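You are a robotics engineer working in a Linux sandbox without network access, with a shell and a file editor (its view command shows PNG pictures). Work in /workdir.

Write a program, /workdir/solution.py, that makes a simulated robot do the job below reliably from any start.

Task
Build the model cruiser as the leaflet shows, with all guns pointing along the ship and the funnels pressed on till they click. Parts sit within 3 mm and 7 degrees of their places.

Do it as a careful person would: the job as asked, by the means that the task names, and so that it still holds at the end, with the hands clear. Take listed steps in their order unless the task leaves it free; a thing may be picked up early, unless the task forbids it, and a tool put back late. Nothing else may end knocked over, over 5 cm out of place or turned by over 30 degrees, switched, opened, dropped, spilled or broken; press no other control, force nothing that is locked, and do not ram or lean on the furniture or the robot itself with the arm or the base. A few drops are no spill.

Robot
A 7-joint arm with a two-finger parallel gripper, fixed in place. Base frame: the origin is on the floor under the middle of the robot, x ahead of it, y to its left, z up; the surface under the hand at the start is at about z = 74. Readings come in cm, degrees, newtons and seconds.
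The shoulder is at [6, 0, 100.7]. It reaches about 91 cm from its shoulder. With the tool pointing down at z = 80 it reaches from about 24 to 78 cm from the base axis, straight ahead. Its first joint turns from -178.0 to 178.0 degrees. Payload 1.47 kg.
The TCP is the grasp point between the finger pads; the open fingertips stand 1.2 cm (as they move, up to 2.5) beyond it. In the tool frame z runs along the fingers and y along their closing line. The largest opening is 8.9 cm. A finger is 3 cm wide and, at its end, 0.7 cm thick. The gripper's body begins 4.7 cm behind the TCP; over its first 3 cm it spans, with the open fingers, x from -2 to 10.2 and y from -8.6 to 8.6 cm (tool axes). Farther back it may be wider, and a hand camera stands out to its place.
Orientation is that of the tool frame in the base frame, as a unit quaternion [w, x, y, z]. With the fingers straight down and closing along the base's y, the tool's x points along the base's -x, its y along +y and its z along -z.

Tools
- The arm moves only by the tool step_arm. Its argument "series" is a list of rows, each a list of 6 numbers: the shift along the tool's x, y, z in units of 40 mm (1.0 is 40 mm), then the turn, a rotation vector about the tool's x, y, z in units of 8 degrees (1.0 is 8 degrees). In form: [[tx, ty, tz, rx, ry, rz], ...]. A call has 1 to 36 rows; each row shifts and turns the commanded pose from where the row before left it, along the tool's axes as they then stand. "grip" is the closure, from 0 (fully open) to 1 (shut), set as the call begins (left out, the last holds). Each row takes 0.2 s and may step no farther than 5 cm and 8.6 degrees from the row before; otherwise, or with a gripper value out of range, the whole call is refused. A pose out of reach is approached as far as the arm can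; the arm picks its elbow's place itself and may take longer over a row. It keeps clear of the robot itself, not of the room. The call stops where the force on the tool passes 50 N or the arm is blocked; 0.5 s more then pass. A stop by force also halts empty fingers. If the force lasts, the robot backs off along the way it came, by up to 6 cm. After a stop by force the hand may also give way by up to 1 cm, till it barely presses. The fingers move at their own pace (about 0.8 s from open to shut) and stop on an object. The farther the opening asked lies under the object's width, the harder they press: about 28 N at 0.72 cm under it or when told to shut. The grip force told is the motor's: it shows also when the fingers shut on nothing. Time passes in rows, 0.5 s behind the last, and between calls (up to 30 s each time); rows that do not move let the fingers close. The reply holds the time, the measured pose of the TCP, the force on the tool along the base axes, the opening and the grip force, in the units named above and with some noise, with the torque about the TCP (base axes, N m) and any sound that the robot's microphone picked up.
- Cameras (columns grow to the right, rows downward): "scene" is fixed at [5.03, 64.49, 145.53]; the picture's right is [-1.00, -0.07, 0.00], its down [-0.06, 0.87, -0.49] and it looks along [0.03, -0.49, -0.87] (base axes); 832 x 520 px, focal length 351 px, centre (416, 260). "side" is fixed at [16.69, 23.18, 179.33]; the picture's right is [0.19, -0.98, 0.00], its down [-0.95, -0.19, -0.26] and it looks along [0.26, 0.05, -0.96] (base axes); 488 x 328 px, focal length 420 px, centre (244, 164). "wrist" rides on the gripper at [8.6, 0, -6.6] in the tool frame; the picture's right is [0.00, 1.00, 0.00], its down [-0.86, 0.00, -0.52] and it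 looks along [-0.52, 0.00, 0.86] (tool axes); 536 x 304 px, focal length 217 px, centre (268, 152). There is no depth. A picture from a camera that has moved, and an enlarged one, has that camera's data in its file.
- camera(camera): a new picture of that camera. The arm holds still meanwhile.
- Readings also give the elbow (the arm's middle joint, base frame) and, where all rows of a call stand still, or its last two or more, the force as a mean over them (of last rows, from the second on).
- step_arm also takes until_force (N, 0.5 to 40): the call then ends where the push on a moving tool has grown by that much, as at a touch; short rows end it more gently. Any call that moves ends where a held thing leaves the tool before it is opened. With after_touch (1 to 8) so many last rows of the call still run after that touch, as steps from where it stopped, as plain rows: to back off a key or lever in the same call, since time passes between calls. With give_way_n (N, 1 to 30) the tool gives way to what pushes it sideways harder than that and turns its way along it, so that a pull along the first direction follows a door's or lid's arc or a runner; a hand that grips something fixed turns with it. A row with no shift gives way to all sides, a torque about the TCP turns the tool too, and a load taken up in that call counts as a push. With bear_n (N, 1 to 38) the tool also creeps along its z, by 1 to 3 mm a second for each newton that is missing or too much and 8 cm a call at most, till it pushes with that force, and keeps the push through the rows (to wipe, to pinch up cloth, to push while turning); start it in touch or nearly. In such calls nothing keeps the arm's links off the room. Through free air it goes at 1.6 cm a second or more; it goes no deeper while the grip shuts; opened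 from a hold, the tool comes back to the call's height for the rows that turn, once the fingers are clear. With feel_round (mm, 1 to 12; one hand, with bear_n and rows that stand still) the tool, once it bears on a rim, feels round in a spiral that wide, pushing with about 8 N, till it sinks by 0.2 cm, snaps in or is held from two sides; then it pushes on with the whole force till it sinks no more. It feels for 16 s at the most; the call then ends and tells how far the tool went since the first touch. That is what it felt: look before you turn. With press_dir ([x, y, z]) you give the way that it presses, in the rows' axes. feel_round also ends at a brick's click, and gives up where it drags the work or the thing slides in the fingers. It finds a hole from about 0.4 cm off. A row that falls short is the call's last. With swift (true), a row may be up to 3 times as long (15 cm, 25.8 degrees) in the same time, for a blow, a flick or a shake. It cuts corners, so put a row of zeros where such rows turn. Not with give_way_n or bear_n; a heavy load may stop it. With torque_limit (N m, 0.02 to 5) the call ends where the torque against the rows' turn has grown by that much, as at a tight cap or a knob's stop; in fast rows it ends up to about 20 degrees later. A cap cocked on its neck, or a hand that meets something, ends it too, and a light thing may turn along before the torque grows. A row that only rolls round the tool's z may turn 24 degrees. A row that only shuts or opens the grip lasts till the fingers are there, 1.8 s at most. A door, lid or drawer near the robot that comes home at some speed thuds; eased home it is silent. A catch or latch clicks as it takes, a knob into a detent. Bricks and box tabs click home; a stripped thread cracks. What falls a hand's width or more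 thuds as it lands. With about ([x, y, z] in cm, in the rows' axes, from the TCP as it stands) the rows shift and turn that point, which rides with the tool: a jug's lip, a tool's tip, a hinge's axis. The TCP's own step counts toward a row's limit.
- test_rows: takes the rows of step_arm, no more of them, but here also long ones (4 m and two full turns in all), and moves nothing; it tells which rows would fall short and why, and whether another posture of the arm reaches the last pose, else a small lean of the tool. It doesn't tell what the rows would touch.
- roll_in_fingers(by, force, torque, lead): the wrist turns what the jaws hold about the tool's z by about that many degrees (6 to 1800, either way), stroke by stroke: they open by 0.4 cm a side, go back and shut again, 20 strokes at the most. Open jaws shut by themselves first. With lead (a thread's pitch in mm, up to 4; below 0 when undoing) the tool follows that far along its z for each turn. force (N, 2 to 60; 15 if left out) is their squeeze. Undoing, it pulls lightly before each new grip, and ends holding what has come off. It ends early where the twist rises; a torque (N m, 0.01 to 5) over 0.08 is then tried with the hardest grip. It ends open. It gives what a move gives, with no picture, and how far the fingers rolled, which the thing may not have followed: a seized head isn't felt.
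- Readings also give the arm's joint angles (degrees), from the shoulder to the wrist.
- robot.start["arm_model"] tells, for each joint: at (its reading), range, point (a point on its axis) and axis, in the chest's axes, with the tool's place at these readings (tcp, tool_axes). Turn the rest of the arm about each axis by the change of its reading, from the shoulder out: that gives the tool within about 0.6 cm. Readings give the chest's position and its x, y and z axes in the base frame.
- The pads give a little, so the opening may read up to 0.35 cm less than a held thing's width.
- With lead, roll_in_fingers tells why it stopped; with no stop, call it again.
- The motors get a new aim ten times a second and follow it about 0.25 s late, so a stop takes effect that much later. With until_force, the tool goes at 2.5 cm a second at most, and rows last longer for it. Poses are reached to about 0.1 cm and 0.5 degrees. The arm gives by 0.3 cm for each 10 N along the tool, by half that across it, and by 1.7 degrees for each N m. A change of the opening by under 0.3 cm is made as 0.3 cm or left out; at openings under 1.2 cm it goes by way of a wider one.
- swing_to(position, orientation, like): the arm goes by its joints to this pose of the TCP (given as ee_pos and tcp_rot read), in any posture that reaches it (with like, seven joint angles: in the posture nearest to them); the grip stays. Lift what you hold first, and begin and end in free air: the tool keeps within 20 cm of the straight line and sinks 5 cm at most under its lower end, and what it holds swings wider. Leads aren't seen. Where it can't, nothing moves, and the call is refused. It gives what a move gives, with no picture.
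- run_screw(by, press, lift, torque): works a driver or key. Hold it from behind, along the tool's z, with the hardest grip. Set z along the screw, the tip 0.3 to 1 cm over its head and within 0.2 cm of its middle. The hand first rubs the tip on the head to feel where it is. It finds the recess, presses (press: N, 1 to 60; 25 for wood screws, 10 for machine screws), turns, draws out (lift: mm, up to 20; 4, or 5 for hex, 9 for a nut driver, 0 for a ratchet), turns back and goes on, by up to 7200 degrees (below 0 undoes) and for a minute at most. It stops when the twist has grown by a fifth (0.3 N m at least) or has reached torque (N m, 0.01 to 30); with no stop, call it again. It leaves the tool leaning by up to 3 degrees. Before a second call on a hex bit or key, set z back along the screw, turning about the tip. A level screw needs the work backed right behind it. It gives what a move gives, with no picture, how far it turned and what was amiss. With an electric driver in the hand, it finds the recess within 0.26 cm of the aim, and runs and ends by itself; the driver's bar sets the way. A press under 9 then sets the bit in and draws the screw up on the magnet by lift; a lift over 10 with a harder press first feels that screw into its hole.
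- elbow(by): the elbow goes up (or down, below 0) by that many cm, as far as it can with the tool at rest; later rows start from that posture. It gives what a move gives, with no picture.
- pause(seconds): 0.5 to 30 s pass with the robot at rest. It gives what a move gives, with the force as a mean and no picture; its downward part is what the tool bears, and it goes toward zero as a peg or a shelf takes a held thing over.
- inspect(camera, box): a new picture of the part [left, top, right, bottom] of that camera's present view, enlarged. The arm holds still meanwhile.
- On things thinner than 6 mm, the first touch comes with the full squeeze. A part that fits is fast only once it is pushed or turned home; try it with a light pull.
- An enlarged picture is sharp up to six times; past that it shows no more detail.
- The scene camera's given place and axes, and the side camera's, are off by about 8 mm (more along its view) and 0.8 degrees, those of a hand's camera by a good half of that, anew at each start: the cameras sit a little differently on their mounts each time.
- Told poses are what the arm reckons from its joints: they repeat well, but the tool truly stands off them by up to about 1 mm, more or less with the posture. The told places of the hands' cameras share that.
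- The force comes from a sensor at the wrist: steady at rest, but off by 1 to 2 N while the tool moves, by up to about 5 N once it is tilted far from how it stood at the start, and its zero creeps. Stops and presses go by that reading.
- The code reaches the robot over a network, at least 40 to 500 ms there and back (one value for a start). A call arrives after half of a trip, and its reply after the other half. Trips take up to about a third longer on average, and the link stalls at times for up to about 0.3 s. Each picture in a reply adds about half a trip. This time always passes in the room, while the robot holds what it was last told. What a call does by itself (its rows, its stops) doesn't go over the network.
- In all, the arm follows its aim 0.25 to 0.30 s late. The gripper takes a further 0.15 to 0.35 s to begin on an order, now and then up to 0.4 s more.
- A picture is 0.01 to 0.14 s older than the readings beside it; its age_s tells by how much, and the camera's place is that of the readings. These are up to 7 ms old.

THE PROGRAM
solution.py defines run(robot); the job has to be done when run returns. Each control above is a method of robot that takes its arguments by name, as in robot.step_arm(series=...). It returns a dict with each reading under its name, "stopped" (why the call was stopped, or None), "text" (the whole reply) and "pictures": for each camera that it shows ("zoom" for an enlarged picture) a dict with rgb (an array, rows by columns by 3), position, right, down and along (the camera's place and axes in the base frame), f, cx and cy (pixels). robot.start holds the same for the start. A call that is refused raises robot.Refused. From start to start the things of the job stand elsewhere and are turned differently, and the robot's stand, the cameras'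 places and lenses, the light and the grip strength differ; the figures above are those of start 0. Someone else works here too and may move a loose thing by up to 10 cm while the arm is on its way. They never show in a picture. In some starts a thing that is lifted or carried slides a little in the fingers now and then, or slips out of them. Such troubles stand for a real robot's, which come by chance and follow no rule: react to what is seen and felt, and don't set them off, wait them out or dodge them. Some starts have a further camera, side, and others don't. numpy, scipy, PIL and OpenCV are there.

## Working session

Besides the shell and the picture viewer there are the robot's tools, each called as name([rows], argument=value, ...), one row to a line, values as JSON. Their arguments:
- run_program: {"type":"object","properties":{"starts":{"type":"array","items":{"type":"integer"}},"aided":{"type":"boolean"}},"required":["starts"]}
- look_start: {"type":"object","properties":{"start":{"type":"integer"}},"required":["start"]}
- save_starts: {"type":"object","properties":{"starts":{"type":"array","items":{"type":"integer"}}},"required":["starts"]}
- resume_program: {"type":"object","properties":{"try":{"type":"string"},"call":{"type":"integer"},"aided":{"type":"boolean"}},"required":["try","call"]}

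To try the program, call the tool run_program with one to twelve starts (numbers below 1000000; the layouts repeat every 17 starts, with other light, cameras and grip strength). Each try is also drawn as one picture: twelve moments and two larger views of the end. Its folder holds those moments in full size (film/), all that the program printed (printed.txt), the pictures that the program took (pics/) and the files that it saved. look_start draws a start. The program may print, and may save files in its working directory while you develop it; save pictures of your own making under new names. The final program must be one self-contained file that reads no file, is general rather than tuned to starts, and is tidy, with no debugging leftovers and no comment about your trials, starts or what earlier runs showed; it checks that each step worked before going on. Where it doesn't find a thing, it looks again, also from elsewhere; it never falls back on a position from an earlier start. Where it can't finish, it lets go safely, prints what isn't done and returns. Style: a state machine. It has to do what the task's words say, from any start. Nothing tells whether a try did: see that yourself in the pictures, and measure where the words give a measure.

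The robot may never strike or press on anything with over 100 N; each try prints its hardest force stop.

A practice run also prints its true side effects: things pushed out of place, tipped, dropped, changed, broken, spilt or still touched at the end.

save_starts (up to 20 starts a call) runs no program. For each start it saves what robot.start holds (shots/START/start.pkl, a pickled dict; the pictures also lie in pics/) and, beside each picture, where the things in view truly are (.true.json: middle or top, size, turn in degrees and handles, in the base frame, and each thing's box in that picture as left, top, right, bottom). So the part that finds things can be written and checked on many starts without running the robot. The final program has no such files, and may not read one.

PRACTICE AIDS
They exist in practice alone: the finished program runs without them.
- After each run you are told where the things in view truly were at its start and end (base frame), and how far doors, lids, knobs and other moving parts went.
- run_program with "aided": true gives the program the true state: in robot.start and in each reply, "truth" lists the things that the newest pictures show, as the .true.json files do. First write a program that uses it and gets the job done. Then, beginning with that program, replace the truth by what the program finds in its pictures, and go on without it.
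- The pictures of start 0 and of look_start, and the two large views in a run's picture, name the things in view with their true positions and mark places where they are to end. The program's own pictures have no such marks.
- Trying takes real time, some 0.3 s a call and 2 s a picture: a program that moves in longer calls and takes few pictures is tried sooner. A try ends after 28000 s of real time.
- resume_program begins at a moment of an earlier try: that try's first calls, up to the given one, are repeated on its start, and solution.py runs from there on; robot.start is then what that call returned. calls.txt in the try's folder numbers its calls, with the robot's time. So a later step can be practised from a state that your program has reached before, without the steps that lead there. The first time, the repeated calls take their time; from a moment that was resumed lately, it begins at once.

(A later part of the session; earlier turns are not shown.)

run_program(starts=[124,126,133,134,135,136,137,138,139,140,142,144])

```text
start 124: the program ran to its end; ended at 1214 s after 595 calls; force stops 0; side effects: none; picture: runs/043_start124/film.png
truly, at the start (base frame, cm): cruiser hull middle [51.3, 48.8, 78.3], turned -45.0 degrees; small turret middle [32.6, 46.1, 74.7], turned -48.0 degrees; small turret middle [26.7, 67.9, 74.7], turned 46.0 degrees; small turret middle [45.5, 23.2, 74.7], turned 51.0 degrees; small turret middle [37.2, 27.9, 74.7], turned 11.0 degrees; twin turret middle [35.4, 78.5, 74.8], turned -140.0 degrees; lifeboat middle [19.4, 43.5, 74.7], turned 28.0 degrees; twin turret middle [30.0, 36.6, 74.8], turned 59.0 degrees; lifeboat middle [53.2, 9.9, 74.7], turned 168.0 degrees; deckhouse middle [43.8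, 35.9, 75.4], turned -43.0 degrees; bridge middle [25.6, 56.1, 75.0], turned -71.0 degrees; wheelhouse middle [32.1, 54.5, 74.9], turned -21.0 degrees; mast middle [72.5, 25.3, 80.5], turned -29.0 degrees; lookout tub middle [49.3, 17.8, 74.6], turned 157.0 degrees; mast middle [74.8, 29.5, 80.5], turned -29.0 degrees; lookout tub middle [16.2, 47.9, 74.6], turned 82.0 degrees
truly, at the end (base frame, cm): cruiser hull middle [51.3, 48.8, 78.3], turned -45.0 degrees; small turret middle [42.6, 52.9, 81.7], turned -44.0 degrees; small turret middle [60.0, 44.8, 81.7], turned 135.0 degrees; small turret middle [47.2, 57.6, 81.7], turned -45.0 degrees; small turret middle [55.4, 40.1, 81.7], turned 135.0 degrees; twin turret middle [64.9, 35.2, 82.2], turned 135.0 degrees; lifeboat middle [53.7, 51.2, 81.7], turned -45.0 degrees; twin turret middle [37.7, 62.5, 82.2], turned -45.0 degrees; lifeboat middle [48.9, 46.5, 81.7], turned -45.0 degrees; deckhouse middle [51.3, 48.8, 82.4], turned -45.0 degrees; bridge middle [45.2, 55.0, 84.2], turned -45.0 degrees; wheelhouse middle [45.3, 54.9, 85.7], turned -44.0 degrees; mast middle [42.0, 58.1, 87.1], turned 30.0 degrees; lookout tub middle [60.5, 39.6, 89.8], turned 73.0 degrees; mast middle [60.5, 39.6, 87.1], turned 29.0 degrees; lookout tub middle [42.1, 58.1, 89.8], turned -144.0 degrees
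The cruiser is built.

start 126: the program ran to its end; ended at 1148 s after 574 calls; force stops 0; side effects: none; picture: runs/043_start126/film.png
truly, at the start (base frame, cm): cruiser hull middle [51.3, 48.8, 78.3], turned -45.0 degrees; small turret middle [40.3, 33.2, 74.7], turned 68.0 degrees; small turret middle [31.6, 54.2, 74.7], turned 35.0 degrees; small turret middle [36.0, 29.2, 74.7], turned -70.0 degrees; small turret middle [54.3, 27.0, 74.7], turned 13.0 degrees; twin turret middle [23.7, 40.6, 74.8], turned 73.0 degrees; lifeboat middle [34.9, 41.2, 74.7], turned -38.0 degrees; twin turret middle [55.9, 12.4, 74.8], turned -134.0 degrees; lifeboat middle [27.5, 31.5, 74.7], turned 79.0 degrees; deckhouse middle [45.9, 39.5, 75.4], turned -40.0 degrees; bridge middle [12.1, 50.2, 75.0], turned -135.0 degrees; wheelhouse middle [43.3, 27.2, 74.9], turned -75.0 degrees; mast middle [65.6, 17.2, 80.5], turned -16.0 degrees; lookout tub middle [61.3, 26.4, 74.6], turned -136.0 degrees; mast middle [66.9, 21.8, 80.5], turned -16.0 degrees; lookout tub middle [25.5, 54.3, 74.6], turned 43.0 degrees
truly, at the end (base frame, cm): cruiser hull middle [51.3, 48.8, 78.3], turned -45.0 degrees; small turret middle [47.2, 57.6, 81.7], turned -45.0 degrees; small turret middle [55.4, 40.1, 81.7], turned 135.0 degrees; small turret middle [60.0, 44.8, 81.7], turned 135.0 degrees; small turret middle [42.6, 52.9, 81.7], turned -45.0 degrees; twin turret middle [37.7, 62.4, 82.2], turned -45.0 degrees; lifeboat middle [48.9, 46.5, 81.7], turned 135.0 degrees; twin turret middle [65.0, 35.2, 82.2], turned 135.0 degrees; lifeboat middle [53.7, 51.2, 81.7], turned -45.0 degrees; deckhouse middle [51.3, 48.9, 82.4], turned -45.0 degrees; bridge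 middle [45.2, 55.0, 84.2], turned -45.0 degrees; wheelhouse middle [45.3, 54.9, 85.7], turned -45.0 degrees; mast middle [42.1, 58.1, 87.1], turned -150.0 degrees; lookout tub middle [60.6, 39.6, 89.8], turned 104.0 degrees; mast middle [60.6, 39.6, 87.1], turned -90.0 degrees; lookout tub middle [42.1, 58.2, 89.8], turned 104.0 degrees
The cruiser is built.

start 133: the program ran to its end; ended at 995 s after 562 calls; force stops 0; side effects: none; picture: runs/043_start133/film.png
truly, at the start (base frame, cm): cruiser hull middle [51.3, 48.8, 78.3], turned -45.0 degrees; small turret middle [12.4, 53.2, 74.7], turned 100.0 degrees; small turret middle [16.8, 49.6, 74.7], turned 42.0 degrees; small turret middle [60.3, 8.5, 74.7], turned -107.0 degrees; small turret middle [74.8, 18.8, 74.7], turned -98.0 degrees; twin turret middle [24.5, 59.6, 74.8], turned -22.0 degrees; lifeboat middle [34.1, 28.1, 74.7], turned 142.0 degrees; twin turret middle [55.7, 14.9, 74.8], turned 65.0 degrees; lifeboat middle [51.4, 27.9, 74.7], turned 107.0 degrees; deckhouse middle [41.9, 40.6, 75.4], turned -55.0 degrees; bridge middle [39.3, 73.8, 75.0], turned -118.0 degrees; wheelhouse middle [41.9, 30.9, 74.9], turned -141.0 degrees; mast middle [63.3, 18.3, 80.5], turned -55.0 degrees; lookout tub middle [53.7, 58.8, 74.6], turned 137.0 degrees; mast middle [67.2, 21.1, 80.5], turned -55.0 degrees; lookout tub middle [30.1, 40.5, 74.6], turned 79.0 degrees
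truly, at the end (base frame, cm): cruiser hull middle [51.3, 48.8, 78.3], turned -45.0 degrees; small turret middle [42.6, 52.9, 81.7], turned -45.0 degrees; small turret middle [47.2, 57.6, 81.7], turned -45.0 degrees; small turret middle [55.4, 40.1, 81.7], turned 135.0 degrees; small turret middle [60.0, 44.8, 81.7], turned 135.0 degrees; twin turret middle [37.7, 62.5, 82.2], turned -45.0 degrees; lifeboat middle [53.7, 51.2, 81.7], turned -45.0 degrees; twin turret middle [64.9, 35.3, 82.2], turned 135.0 degrees; lifeboat middle [48.9, 46.4, 81.7], turned 135.0 degrees; deckhouse middle [51.3, 48.9, 82.4], turned -45.0 degrees; bridge middle [45.1, 55.0, 84.2], turned -45.0 degrees; wheelhouse middle [45.3, 54.9, 85.7], turned -44.0 degrees; mast middle [42.1, 58.1, 87.1], turned -150.0 degrees; lookout tub middle [60.6, 39.7, 89.8], turned 1.0 degrees; mast middle [60.6, 39.6, 87.1], turned 45.0 degrees; lookout tub middle [42.1, 58.1, 89.8], turned -76.0 degrees
The cruiser is built.

start 134: the program ran to its end; ended at 1037 s after 562 calls; force stops 0; side effects: none; picture: runs/043_start134/film.png
truly, at the start (base frame, cm): cruiser hull middle [50.6, 40.4, 78.3], turned -49.0 degrees; small turret middle [30.2, 63.7, 74.7], turned -59.0 degrees; small turret middle [24.6, 49.6, 74.7], turned -121.0 degrees; small turret middle [35.6, 25.9, 74.7], turned 20.0 degrees; small turret middle [33.4, 21.1, 74.7], turned -45.0 degrees; twin turret middle [23.0, 36.0, 74.8], turned -172.0 degrees; lifeboat middle [13.9, 49.1, 74.7], turned 70.0 degrees; twin turret middle [52.3, 23.4, 74.8], turned 122.0 degrees; lifeboat middle [41.1, 18.8, 74.7], turned -177.0 degrees; deckhouse middle [38.5, 33.1, 75.4], turned -45.0 degrees; bridge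 middle [8.4, 40.9, 75.0], turned 134.0 degrees; wheelhouse middle [31.8, 29.9, 74.9], turned -127.0 degrees; mast middle [64.6, 7.1, 80.5], turned -19.0 degrees; lookout tub middle [19.7, 28.1, 74.6], turned 106.0 degrees; mast middle [66.2, 11.6, 80.5], turned -19.0 degrees; lookout tub middle [14.5, 37.7, 74.6], turned -22.0 degrees
truly, at the end (base frame, cm): cruiser hull middle [50.6, 40.4, 78.3], turned -49.0 degrees; small turret middle [42.2, 45.1, 81.7], turned -49.0 degrees; small turret middle [47.2, 49.4, 81.7], turned -49.0 degrees; small turret middle [54.0, 31.4, 81.7], turned 131.0 degrees; small turret middle [59.0, 35.8, 81.7], turned 132.0 degrees; twin turret middle [37.9, 55.0, 82.2], turned -49.0 degrees; lifeboat middle [48.0, 38.2, 81.7], turned 131.0 degrees; twin turret middle [63.2, 25.9, 82.2], turned 131.0 degrees; lifeboat middle [53.2, 42.7, 81.7], turned 131.0 degrees; deckhouse middle [50.6, 40.4, 82.4], turned -49.0 degrees; bridge middle [44.9, 47.1, 84.2], turned -49.0 degrees; wheelhouse middle [45.0, 47.0, 85.7], turned -49.0 degrees; mast middle [42.0, 50.3, 87.1], turned 86.0 degrees; lookout tub middle [59.2, 30.5, 89.8], turned 162.0 degrees; mast middle [59.2, 30.6, 87.1], turned 41.0 degrees; lookout tub middle [41.9, 50.3, 89.8], turned 40.0 degrees
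The cruiser is built.

start 135: the program ran to its end; ended at 1226 s after 572 calls; force stops 0; side effects: none; picture: runs/043_start135/film.png
truly, at the start (base frame, cm): cruiser hull middle [47.8, 52.4, 78.3], turned -45.0 degrees; small turret middle [28.1, 46.8, 74.7], turned 47.0 degrees; small turret middle [15.3, 49.3, 74.7], turned -98.0 degrees; small turret middle [53.3, 15.5, 74.7], turned -62.0 degrees; small turret middle [45.8, 21.1, 74.7], turned 107.0 degrees; twin turret middle [25.4, 57.5, 74.8], turned 28.0 degrees; lifeboat middle [47.1, 66.5, 74.7], turned -85.0 degrees; twin turret middle [76.0, 34.2, 74.8], turned -55.0 degrees; lifeboat middle [30.6, 32.9, 74.7], turned 53.0 degrees; deckhouse middle [38.7, 45.8, 75.4], turned -43.0 degrees; bridge middle [29.9, 40.5, 75.0], turned -158.0 degrees; wheelhouse middle [26.2, 35.5, 74.9], turned 84.0 degrees; mast middle [52.1, 24.3, 80.5], turned -38.0 degrees; lookout tub middle [69.0, 20.0, 74.6], turned -154.0 degrees; mast middle [55.0, 28.1, 80.5], turned -38.0 degrees; lookout tub middle [17.4, 57.6, 74.6], turned 49.0 degrees
truly, at the end (base frame, cm): cruiser hull middle [47.8, 52.4, 78.3], turned -45.0 degrees; small turret middle [39.0, 56.5, 81.7], turned -45.0 degrees; small turret middle [51.8, 43.6, 81.7], turned 135.0 degrees; small turret middle [43.7, 61.1, 81.7], turned -45.0 degrees; small turret middle [56.5, 48.3, 81.7], turned 135.0 degrees; twin turret middle [34.2, 66.0, 82.2], turned -45.0 degrees; lifeboat middle [45.4, 50.0, 81.7], turned -45.0 degrees; twin turret middle [61.4, 38.8, 82.2], turned 135.0 degrees; lifeboat middle [50.2, 54.8, 81.7], turned -45.0 degrees; deckhouse middle [47.8, 52.4, 82.4], turned -45.0 degrees; bridge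 middle [41.6, 58.6, 84.2], turned -45.0 degrees; wheelhouse middle [41.7, 58.5, 85.7], turned -45.0 degrees; mast middle [38.5, 61.6, 87.1], turned -105.0 degrees; lookout tub middle [38.5, 61.7, 89.8], turned 133.0 degrees; mast middle [57.0, 43.1, 87.1], turned 45.0 degrees; lookout tub middle [57.0, 43.1, 89.8], turned 136.0 degrees
The cruiser is built.

start 136: the program ran to its end; ended at 1023 s after 520 calls; force stops 0; side effects: none; picture: runs/043_start136/film.png
truly, at the start (base frame, cm): cruiser hull middle [47.2, 46.6, 78.3], turned -45.0 degrees; small turret middle [23.2, 65.5, 74.7], turned -143.0 degrees; small turret middle [32.9, 24.4, 74.7], turned -87.0 degrees; small turret middle [73.5, 36.1, 74.7], turned -130.0 degrees; small turret middle [50.6, 5.7, 74.7], turned -49.0 degrees; twin turret middle [29.1, 52.1, 74.8], turned 128.0 degrees; lifeboat middle [15.1, 45.4, 74.7], turned 131.0 degrees; twin turret middle [63.3, 18.4, 74.8], turned 140.0 degrees; lifeboat middle [57.6, 6.8, 74.7], turned 34.0 degrees; deckhouse middle [37.4, 35.0, 75.4], turned -31.0 degrees; bridge middle [19.7, 61.0, 75.0], turned -136.0 degrees; wheelhouse middle [24.3, 35.0, 74.9], turned 135.0 degrees; mast middle [50.8, 20.2, 80.5], turned -44.0 degrees; lookout tub middle [66.3, 12.1, 74.6], turned 41.0 degrees; mast middle [54.2, 23.7, 80.5], turned -44.0 degrees; lookout tub middle [40.7, 64.9, 74.6], turned -130.0 degrees
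truly, at the end (base frame, cm): cruiser hull middle [47.2, 46.6, 78.3], turned -45.0 degrees; small turret middle [38.5, 50.8, 81.7], turned -45.0 degrees; small turret middle [51.3, 37.9, 81.7], turned 135.0 degrees; small turret middle [55.9, 42.5, 81.7], turned 135.0 degrees; small turret middle [43.2, 55.4, 81.7], turned -45.0 degrees; twin turret middle [60.8, 33.0, 82.2], turned 135.0 degrees; lifeboat middle [49.7, 49.0, 81.7], turned 135.0 degrees; twin turret middle [33.7, 60.3, 82.2], turned -45.0 degrees; lifeboat middle [44.8, 44.2, 81.7], turned -45.0 degrees; deckhouse middle [47.3, 46.7, 82.4], turned -45.0 degrees; bridge middle [41.1, 52.9, 84.2], turned -45.0 degrees; wheelhouse middle [41.2, 52.8, 85.7], turned 135.0 degrees; mast middle [38.0, 56.0, 87.1], turned 44.0 degrees; lookout tub middle [38.1, 55.9, 89.8], turned -47.0 degrees; mast middle [56.5, 37.3, 87.1], turned 90.0 degrees; lookout tub middle [56.5, 37.4, 89.8], turned -74.0 degrees
The cruiser is built.

start 137: the program ran to its end; ended at 1170 s after 567 calls; force stops 0; side effects: none; picture: runs/043_start137/film.png
truly, at the start (base frame, cm): cruiser hull middle [46.4, 63.5, 78.3], turned -48.0 degrees; small turret middle [25.5, 50.3, 74.7], turned 36.0 degrees; small turret middle [15.9, 52.3, 74.7], turned -85.0 degrees; small turret middle [70.4, 42.5, 74.7], turned 159.0 degrees; small turret middle [67.0, 29.5, 74.7], turned -130.0 degrees; twin turret middle [16.0, 68.4, 74.8], turned -43.0 degrees; lifeboat middle [30.0, 45.5, 74.7], turned -84.0 degrees; twin turret middle [53.3, 37.3, 74.8], turned 102.0 degrees; lifeboat middle [39.2, 41.4, 74.7], turned 128.0 degrees; deckhouse middle [42.1, 51.8, 75.4], turned -36.0 degrees; bridge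 middle [10.9, 64.6, 75.0], turned -79.0 degrees; wheelhouse middle [21.9, 53.8, 74.9], turned 21.0 degrees; mast middle [59.9, 31.2, 80.5], turned -45.0 degrees; lookout tub middle [18.3, 59.4, 74.6], turned 61.0 degrees; mast middle [63.3, 34.6, 80.5], turned -45.0 degrees; lookout tub middle [22.2, 63.3, 74.6], turned -99.0 degrees
truly, at the end (base frame, cm): cruiser hull middle [46.4, 63.5, 78.3], turned -48.0 degrees; small turret middle [37.9, 68.0, 81.7], turned -47.0 degrees; small turret middle [42.8, 72.5, 81.7], turned -47.0 degrees; small turret middle [55.0, 59.1, 81.7], turned 132.0 degrees; small turret middle [50.1, 54.6, 81.7], turned 132.0 degrees; twin turret middle [33.5, 77.8, 82.2], turned -49.0 degrees; lifeboat middle [49.0, 65.8, 81.7], turned 132.0 degrees; twin turret middle [59.5, 49.3, 82.2], turned 133.0 degrees; lifeboat middle [44.0, 61.2, 81.7], turned -48.0 degrees; deckhouse middle [46.5, 63.5, 82.4], turned -48.0 degrees; bridge middle [40.5, 70.0, 84.2], turned -48.0 degrees; wheelhouse middle [40.6, 69.9, 85.7], turned -48.0 degrees; mast middle [37.6, 73.2, 87.1], turned -77.0 degrees; lookout tub middle [37.6, 73.2, 89.8], turned 103.0 degrees; mast middle [55.3, 53.8, 87.1], turned -108.0 degrees; lookout tub middle [55.3, 53.8, 89.8], turned 176.0 degrees
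The cruiser is built.

start 138: the program ran to its end; ended at 1326 s after 714 calls; force stops 0; side effects: none; picture: runs/043_start138/film.png
truly, at the start (base frame, cm): cruiser hull middle [55.2, 47.4, 78.3], turned -44.0 degrees; small turret middle [24.6, 49.7, 74.7], turned 83.0 degrees; small turret middle [43.7, 73.6, 74.7], turned 17.0 degrees; small turret middle [41.0, 38.5, 74.7], turned -50.0 degrees; small turret middle [60.6, 6.4, 74.7], turned 147.0 degrees; twin turret middle [31.7, 45.1, 74.8], turned -130.0 degrees; lifeboat middle [44.7, 32.5, 74.7], turned -109.0 degrees; twin turret middle [80.1, 22.8, 74.8], turned -65.0 degrees; lifeboat middle [61.4, 25.3, 74.7], turned -101.0 degrees; deckhouse middle [49.6, 38.7, 75.4], turned -39.0 degrees; bridge middle [27.7, 63.6, 75.0], turned -3.0 degrees; wheelhouse middle [41.3, 24.1, 74.9], turned -6.0 degrees; mast middle [65.2, 16.5, 80.5], turned -50.0 degrees; lookout tub middle [57.7, 13.1, 74.6], turned 116.0 degrees; mast middle [68.9, 19.6, 80.5], turned -50.0 degrees; lookout tub middle [30.9, 51.7, 74.6], turned 40.0 degrees
truly, at the end (base frame, cm): cruiser hull middle [55.2, 47.4, 78.3], turned -44.0 degrees; small turret middle [51.0, 56.2, 81.7], turned -46.0 degrees; small turret middle [63.6, 43.2, 81.7], turned 111.0 degrees; small turret middle [59.4, 38.7, 81.7], turned 136.0 degrees; small turret middle [46.4, 51.4, 81.7], turned -44.0 degrees; twin turret middle [41.4, 60.8, 82.2], turned -44.0 degrees; lifeboat middle [57.5, 49.9, 81.7], turned 136.0 degrees; twin turret middle [69.0, 34.0, 82.2], turned 136.0 degrees; lifeboat middle [52.8, 45.0, 81.7], turned -44.0 degrees; deckhouse middle [55.1, 47.4, 82.4], turned -44.0 degrees; bridge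 middle [48.9, 53.5, 84.2], turned -44.0 degrees; wheelhouse middle [49.0, 53.4, 85.7], turned 136.0 degrees; mast middle [45.8, 56.6, 87.1], turned -154.0 degrees; lookout tub middle [70.9, 47.3, 74.6], turned -125.0 degrees; mast middle [64.6, 38.3, 87.1], turned 61.0 degrees; lookout tub middle [45.8, 56.6, 89.8], turned -77.0 degrees
Not done: aft lookout tub

start 139: the program ran to its end; ended at 1124 s after 558 calls; force stops 0; side effects: none; picture: runs/043_start139/film.png
truly, at the start (base frame, cm): cruiser hull middle [51.3, 48.8, 78.3], turned -45.0 degrees; small turret middle [27.2, 52.1, 74.7], turned -173.0 degrees; small turret middle [23.7, 46.1, 74.7], turned -38.0 degrees; small turret middle [47.2, 22.2, 74.7], turned 26.0 degrees; small turret middle [81.4, 26.3, 74.7], turned 164.0 degrees; twin turret middle [21.2, 60.0, 74.8], turned 128.0 degrees; lifeboat middle [37.6, 25.6, 74.7], turned -6.0 degrees; twin turret middle [70.7, 16.6, 74.8], turned 115.0 degrees; lifeboat middle [25.9, 38.3, 74.7], turned -23.0 degrees; deckhouse middle [42.8, 43.3, 75.4], turned -42.0 degrees; bridge middle [14.7, 52.2, 75.0], turned 129.0 degrees; wheelhouse middle [31.6, 40.2, 74.9], turned 91.0 degrees; mast middle [61.4, 19.4, 80.5], turned -41.0 degrees; lookout tub middle [36.6, 37.9, 74.6], turned -109.0 degrees; mast middle [64.5, 23.0, 80.5], turned -41.0 degrees; lookout tub middle [30.3, 48.0, 74.6], turned -124.0 degrees
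truly, at the end (base frame, cm): cruiser hull middle [51.3, 48.8, 78.3], turned -45.0 degrees; small turret middle [42.6, 52.9, 81.7], turned -45.0 degrees; small turret middle [55.4, 40.1, 81.7], turned 135.0 degrees; small turret middle [47.2, 57.6, 81.7], turned -45.0 degrees; small turret middle [60.1, 44.8, 81.7], turned 135.0 degrees; twin turret middle [64.9, 35.3, 82.2], turned 135.0 degrees; lifeboat middle [53.7, 51.2, 81.7], turned -45.0 degrees; twin turret middle [37.7, 62.5, 82.2], turned -45.0 degrees; lifeboat middle [48.9, 46.5, 81.7], turned -45.0 degrees; deckhouse middle [51.4, 48.8, 82.4], turned -45.0 degrees; bridge middle [45.2, 55.0, 84.2], turned -45.0 degrees; wheelhouse middle [45.3, 54.9, 85.7], turned 135.0 degrees; lookout tub middle [60.6, 39.7, 89.8], turned 60.0 degrees; mast middle [60.6, 39.6, 87.1], turned 14.0 degrees; lookout tub middle [42.1, 58.1, 89.8], turned 156.0 degrees; funnel middle [55.2, 44.9, 85.9], turned -68.0 degrees
The cruiser is built.

start 140: the program ran to its end; ended at 1002 s after 568 calls; force stops 0; side effects: none; picture: runs/043_start140/film.png
truly, at the start (base frame, cm): cruiser hull middle [47.1, 52.6, 78.3], turned -45.0 degrees; small turret middle [8.1, 54.7, 74.7], turned 34.0 degrees; small turret middle [17.2, 48.7, 74.7], turned 104.0 degrees; small turret middle [61.7, 16.6, 74.7], turned -5.0 degrees; small turret middle [54.3, 7.8, 74.7], turned 37.0 degrees; twin turret middle [25.6, 59.1, 74.8], turned 138.0 degrees; lifeboat middle [21.7, 43.5, 74.7], turned -122.0 degrees; twin turret middle [33.9, 29.6, 74.8], turned 29.0 degrees; lifeboat middle [26.4, 31.0, 74.7], turned -136.0 degrees; deckhouse middle [39.5, 40.9, 75.4], turned -57.0 degrees; bridge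 middle [14.5, 57.6, 75.0], turned -142.0 degrees; wheelhouse middle [9.7, 45.4, 74.9], turned -137.0 degrees; mast middle [44.1, 22.0, 80.5], turned -67.0 degrees; lookout tub middle [48.6, 15.2, 74.6], turned 168.0 degrees; mast middle [48.5, 23.9, 80.5], turned -67.0 degrees; lookout tub middle [15.0, 44.0, 74.6], turned 131.0 degrees
truly, at the end (base frame, cm): cruiser hull middle [47.1, 52.6, 78.3], turned -45.0 degrees; small turret middle [43.1, 61.4, 81.7], turned -46.0 degrees; small turret middle [51.1, 43.8, 81.7], turned 135.0 degrees; small turret middle [38.4, 56.7, 81.7], turned -45.0 degrees; small turret middle [55.8, 48.5, 81.7], turned 135.0 degrees; twin turret middle [33.6, 66.3, 82.2], turned -46.0 degrees; lifeboat middle [44.7, 50.2, 81.7], turned -45.0 degrees; twin turret middle [60.6, 38.9, 82.2], turned 135.0 degrees; lifeboat middle [49.5, 55.0, 81.7], turned -46.0 degrees; deckhouse middle [47.1, 52.6, 82.4], turned -45.0 degrees; bridge middle [41.0, 58.9, 84.2], turned -45.0 degrees; wheelhouse middle [41.1, 58.8, 85.7], turned -45.0 degrees; mast middle [56.3, 43.2, 87.1], turned 44.0 degrees; lookout tub middle [38.0, 62.0, 89.8], turned -30.0 degrees; mast middle [37.9, 61.9, 87.1], turned 120.0 degrees; lookout tub middle [56.2, 43.3, 89.8], turned -136.0 degrees
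The cruiser is built.

start 142: the program ran to its end; ended at 1233 s after 639 calls; force stops 0; side effects: none; picture: runs/043_start142/film.png
truly, at the start (base frame, cm): cruiser hull middle [51.9, 52.7, 78.3], turned -47.0 degrees; small turret middle [25.2, 67.4, 74.7], turned -3.0 degrees; small turret middle [11.2, 57.9, 74.7], turned -48.0 degrees; small turret middle [60.3, 25.9, 74.7], turned 81.0 degrees; small turret middle [40.5, 26.3, 74.7], turned -93.0 degrees; twin turret middle [26.0, 53.5, 74.8], turned -134.0 degrees; lifeboat middle [18.9, 63.0, 74.7], turned 177.0 degrees; twin turret middle [49.2, 19.1, 74.8], turned -15.0 degrees; lifeboat middle [44.2, 30.8, 74.7], turned 108.0 degrees; deckhouse middle [43.7, 45.1, 75.4], turned -52.0 degrees; bridge middle [14.0, 49.4, 75.0], turned 162.0 degrees; wheelhouse middle [29.9, 33.8, 74.9], turned 37.0 degrees; mast middle [52.1, 28.4, 80.5], turned -46.0 degrees; lookout tub middle [34.5, 39.1, 74.6], turned -69.0 degrees; mast middle [55.5, 31.7, 80.5], turned -46.0 degrees; lookout tub middle [28.4, 63.0, 74.6], turned 73.0 degrees
truly, at the end (base frame, cm): cruiser hull middle [51.9, 52.7, 78.3], turned -47.0 degrees; small turret middle [48.0, 61.6, 81.7], turned -47.0 degrees; small turret middle [43.3, 57.1, 81.7], turned -47.0 degrees; small turret middle [55.7, 43.9, 81.7], turned 133.0 degrees; small turret middle [60.5, 48.4, 81.7], turned 133.0 degrees; twin turret middle [65.1, 38.8, 82.2], turned 133.0 degrees; lifeboat middle [49.4, 50.3, 81.7], turned -47.0 degrees; twin turret middle [38.7, 66.7, 82.2], turned -47.0 degrees; lifeboat middle [54.4, 55.1, 81.7], turned 133.0 degrees; deckhouse middle [51.9, 52.7, 82.4], turned -47.0 degrees; bridge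 middle [46.0, 59.1, 84.2], turned -46.0 degrees; wheelhouse middle [46.1, 58.9, 85.7], turned 134.0 degrees; mast middle [42.9, 62.2, 87.1], turned -63.0 degrees; lookout tub middle [42.9, 62.3, 89.8], turned 50.0 degrees; mast middle [60.9, 43.2, 87.1], turned -137.0 degrees; lookout tub middle [60.9, 43.3, 89.8], turned 149.0 degrees
The cruiser is built.

start 144: the program ran to its end; ended at 1036 s after 540 calls; force stops 0; side effects: none; picture: runs/043_start144/film.png
truly, at the start (base frame, cm): cruiser hull middle [55.8, 3.2, 78.3], turned -90.0 degrees; small turret middle [57.4, 32.6, 74.7], turned -80.0 degrees; small turret middle [28.3, 0.8, 74.7], turned -10.0 degrees; small turret middle [36.2, -11.4, 74.7], turned -175.0 degrees; small turret middle [65.9, -14.8, 74.7], turned 155.0 degrees; twin turret middle [66.1, 4.0, 74.8], turned -102.0 degrees; lifeboat middle [30.9, 31.1, 74.7], turned 51.0 degrees; twin turret middle [36.4, -4.8, 74.8], turned -24.0 degrees; lifeboat middle [38.4, -17.8, 74.7], turned -55.0 degrees; deckhouse middle [45.9, -2.8, 75.4], turned -93.0 degrees; bridge middle [41.3, 26.5, 75.0], turned 42.0 degrees; wheelhouse middle [29.4, 8.0, 74.9], turned -138.0 degrees; mast middle [37.5, -27.1, 80.5], turned -65.0 degrees; lookout tub middle [46.1, 16.1, 74.6], turned 105.0 degrees; mast middle [41.8, -25.1, 80.5], turned -65.0 degrees; lookout tub middle [33.8, 23.4, 74.6], turned -125.0 degrees
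truly, at the end (base frame, cm): cruiser hull middle [55.8, 3.2, 78.3], turned -90.0 degrees; small turret middle [52.5, 12.3, 81.7], turned -90.0 degrees; small turret middle [59.1, -5.8, 81.7], turned 90.0 degrees; small turret middle [52.5, -5.8, 81.7], turned 90.0 degrees; small turret middle [59.1, 12.3, 81.7], turned -90.0 degrees; twin turret middle [55.8, -16.0, 82.2], turned 90.0 degrees; lifeboat middle [52.4, 3.3, 81.7], turned 90.0 degrees; twin turret middle [55.8, 22.5, 82.2], turned -90.0 degrees; lifeboat middle [59.2, 3.2, 81.7], turned -90.0 degrees; deckhouse middle [55.8, 3.2, 82.4], turned -90.0 degrees; bridge middle [55.9, 12.0, 84.2], turned -90.0 degrees; wheelhouse middle [55.9, 11.9, 85.7], turned -90.0 degrees; mast middle [55.8, -9.9, 87.1], turned 0.0 degrees; lookout tub middle [55.8, 16.4, 89.8], turned 59.0 degrees; mast middle [55.8, 16.3, 87.1], turned 45.0 degrees; lookout tub middle [55.8, -9.9, 89.8], turned -75.0 degrees
The cruiser is built.
```

```bash
cd /workdir; dev/st 043; ls; ls runs 2>/dev/null | tail -20
```

```text
== 043_start124 cpu  113.0 The cruiser is built.
PLAN funnel cost 6.2 [52.19 60.5 75.22] False seen 0.546 0.88
search c57 d1
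PLAN funnel cost 8.2 [27.7 44.68 75.24] False seen 0.759 0.921
SLID funnel [-0.15 -0.03 0.32 0.08 -1.47 -0.07]
DROPPED lookout tub CARRY [56.37 28.54 86.91] 
search c540 d60
IN SEAT? aft lookout tub 0.051 0.089 [-0.02 -0.03 -0.03 0.07 -0.08 0.17 0. ]
== 043_start126 cpu  163.3 The cruiser is built.
PLAN funnel cost 4.5 [53.23 61.7 75.26] False seen 0.027 0.065
search c44 d1
PLAN funnel cost 5.0 [46.39 66.52 75.25] False seen 0.64 0.911
search c63 d2
PLAN lookout tub cost 0.6 [61.26 26.43 74.64] True seen 0.686 0.905 OK* check BAD check BAD check ok check BAD OK*
   landings 2
== 043_start133 cpu  102.6 The cruiser is built.
PLAN bridge cost 3.7 [39.27 73.81 75.03] False seen 0.9 0.933
PLAN lookout tub cost 1.9 [53.73 58.79 74.63] False seen 0.802 0.942
== 043_start134 cpu  158.3 The cruiser is built.
MISSED [0.02 0.01 0.1 ]
search c192 d19
GONE twin turret [23. 36. 74.88]
IN SEAT? fore twin turret 0.0 0.0 [0. 0. 0. 0. 0. 0. 0.]
SLID twin turret [ 0.05 0.08 -0.02 2.4 -0.63 6.34]
PLAN funnel cost 8.4 [52.79 2.37 75.24] False seen 0.833 0.883
PLAN lookout tub cost 0.8 [19.77 28.11 74.63] True seen 0.871 0.891 OK* check BAD check BAD OK*
== 043_start135 cpu  118.4 The cruiser is built.
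PLAN lifeboat cost 8.4 [47.1 66.43 74.7 ] False seen 0.9 0.914
search c49 d1
MISSED [-0. 0.03 0.06]
search c186 d17
GONE lifeboat [30.67 32.82 74.62]
IN SEAT? starboard lifeboat 0.0 0.0 [0. 0. 0. 0. 0. 0. 0.]
PLAN twin turret cost 7.7 [75.96 34.15 74.91] False seen 0.867 0.872
== 043_start136 cpu   91.9 The cruiser is built.
== 043_start137 cpu  119.6 The cruiser is built.
MISSED [0.1 0.02 0.01]
search c315 d38
GONE wheelhouse [21.9 53.74 74.8 ]
IN SEAT? wheelhouse 0.0 0.0 [0. 0. 0. 0. 0. 0. 0.]
PLAN funnel cost 8.1 [29.33 62.59 75.21] False seen 0.834 0.841
      6 NO ROUTE True
   landings 1
== 043_start138 cpu  131.0 Not done: aft lookout tub
PLAN small turret cost 10.9 [43.67 73.58 74.8 ] False seen 0.893 0.93
PLAN twin turret cost 8.5 [80.08 22.76 74.91] False seen 0.856 0.875
DROPPED lookout tub CARRY [57.88 26.65 80.25] 
search c502 d57
IN SEAT? fore lookout tub 0.0 0.0 [0. 0. 0. 0. 0. 0. 0.]
PLAN lookout tub cost 8.2 [58.94 22.47 74.91] False seen 0.737 0.786
NO ROUTE False
search c579 d63
GONE lookout tub [50.76 19.61 74.69]
IN SEAT? aft lookout tub 0.0 0.0 [0. 0. 0. 0. 0. 0. 0.]
DROPPED lookout tub CARRY [54.34 26.47 80.5 ] 
search c608 d65
IN SEAT? aft lookout tub 0.0 0.0 [0. 0. 0. 0. 0. 0. 0.]
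SLID lookout tub [ 0.47 0.13 -0.46 -0.25 8.08 -0.77]
   landings 8
== 043_start139 cpu  104.8 The cruiser is built.
PLAN funnel cost 3.3 [55.79 57.17 75.17] False seen 0.572 0.878
SLID twin turret [ 0.05 -0.01 0.67 -0.08 2.1 0.06]
PLAN funnel cost 8.4 [54.28 29.53 75.26] False seen 0.758 0.912
== 043_start140 cpu  107.5 The cruiser is built.
MISSED [-0.03 0.05 -0.07]
search c188 d19
GONE lifeboat [26.31 31. 74.74]
IN SEAT? starboard lifeboat 0.0 0.0 [0. 0. 0. 0. 0. 0. 0.]
   landings 3
== 043_start142 cpu  117.4 The cruiser is built.
PLAN deckhouse cost 4.2 [43.77 45.15 75.51] False seen 0.862 0.888
SLID lifeboat [ -0.03 -0.08 -0.02 1.32 1.93 -12.02]
DROPPED lifeboat CARRY [54.42 55.04 85.3 ] 
search c191 d18
IN SEAT? starboard lifeboat 0.23 0.333 [-0.06 -0.03 -0.02 -0.62 0.4 -1.79 -0.01]
PLAN lifeboat cost 8.9 [52.18 52.27 81.73] False seen 0.808 0.839
PLAN lifeboat cost 42.2 [18.8 65.05 74.75] False seen 0.686 0.96
PLAN lifeboat cost 22.8 [18.8 65.05 74.79] False seen 0.938 0.979
SLID deckhouse [-0.02 -0.04 0.37 0.05 0.07 0.03]
== 043_start144 cpu  115.2 The cruiser is built.
search c244 d28
IN SEAT? deckhouse 0.331 0.366 [-0.13 -0. -0.02 0.06 1.38 0.04 -0. ]
PLAN funnel cost 9.0 [ 27.22 -15.54 75.23] False seen 0.835 0.894
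__pycache__
dev
pics
runs
shots
solution.py
start0
v
042_start125
042_start126
042_start127
042_start128
042_start129
042_start130
042_start131
042_start132
043_start124
043_start126
043_start133
043_start134
043_start135
043_start136
043_start137
043_start138
043_start139
043_start140
043_start142
043_start144
```

```bash
cd /workdir; dev/tl 043_start138 | cut -c1-220 | tail -150
```

```text
PLAN small turret cost 0.2 [60.62 6.41 74.8 ] True seen 0.798 0.826 check ok
PLAN small turret cost 2.9 [24.6 49.71 74.79] True seen 0.785 0.82 check ok
PLAN small turret cost 0.4 [41.03 38.53 74.8 ] True seen 0.76 0.81 check ok
PLAN small turret cost 10.9 [43.67 73.58 74.8 ] False seen 0.893 0.93
PLAN small turret cost 3.1 [35.48 38.43 74.81] True seen 0.793 0.838 check ok
PLAN lifeboat cost 0.3 [61.43 25.29 74.71] True seen 0.845 0.891 check ok
PLAN lifeboat cost 4.1 [44.68 32.51 74.72] True seen 0.818 0.865 check ok
PLAN twin turret cost 1.3 [31.74 45.08 74.9 ] True seen 0.811 0.845 check ok
PLAN twin turret cost 8.5 [80.08 22.76 74.91] False seen 0.856 0.875
PLAN twin turret cost 1.7 [31.15 42.58 74.92] True seen 0.817 0.858 check ok check ok check ok check ok check ok check ok check ok check ok check ok
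PLAN deckhouse cost 7.2 [49.63 38.7 75.38] True seen 0.712 0.84 check ok check ok check ok check ok check ok check ok check ok check ok check ok check ok
PLAN bridge cost 0.5 [27.7 63.59 75.05] True seen 0.912 0.958 check ok
PLAN wheelhouse cost 0.7 [41.32 24.14 74.84] True seen 0.819 0.933 check ok
PLAN funnel cost 5.9 [20.73 41.54 75.22] True seen 0.718 0.765 check ok
PLAN funnel cost 5.9 [34.51 29.69 75.24] True seen 0.727 0.765 check ok
PLAN funnel cost 5.9 [49.11 21.16 75.21] True seen 0.741 0.751 check ok
PLAN mast cost 0.5 [65.26 16.51 80.58] True seen 0.879 0.931 check ok
PLAN mast cost 0.5 [68.92 19.62 80.58] True seen 0.855 0.893 check ok
PLAN lookout tub cost 0.6 [57.68 13.12 74.62] True seen 0.89 0.945
DROPPED lookout tub CARRY [57.88 26.65 80.25] 
search c502 d57
IN SEAT? fore lookout tub 0.0 0.0 [0. 0. 0. 0. 0. 0. 0.]
PLAN lookout tub cost 0.6 [30.86 51.69 74.65] True seen 0.878 0.942 check ok
PLAN lookout tub cost 8.2 [58.94 22.47 74.91] False seen 0.737 0.786
PLAN lookout tub cost 5.8 [51.42 20.38 75.1 ] True seen 0.647 0.665
PLAN lookout tub cost 7.2 [51.02 19.78 74.77] True seen 0.644 0.655
NO ROUTE False
search c579 d63
GONE lookout tub [50.76 19.61 74.69]
IN SEAT? aft lookout tub 0.0 0.0 [0. 0. 0. 0. 0. 0. 0.]
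PLAN lookout tub cost 7.0 [51.33 20.33 75. ] True seen 0.709 0.733
DROPPED lookout tub CARRY [54.34 26.47 80.5 ] 
search c608 d65
IN SEAT? aft lookout tub 0.0 0.0 [0. 0. 0. 0. 0. 0. 0.]
PLAN lookout tub cost 6.8 [60.47 20.26 74.96] True seen 0.705 0.736
SLID lookout tub [ 0.47 0.13 -0.46 -0.25 8.08 -0.77]
36
```

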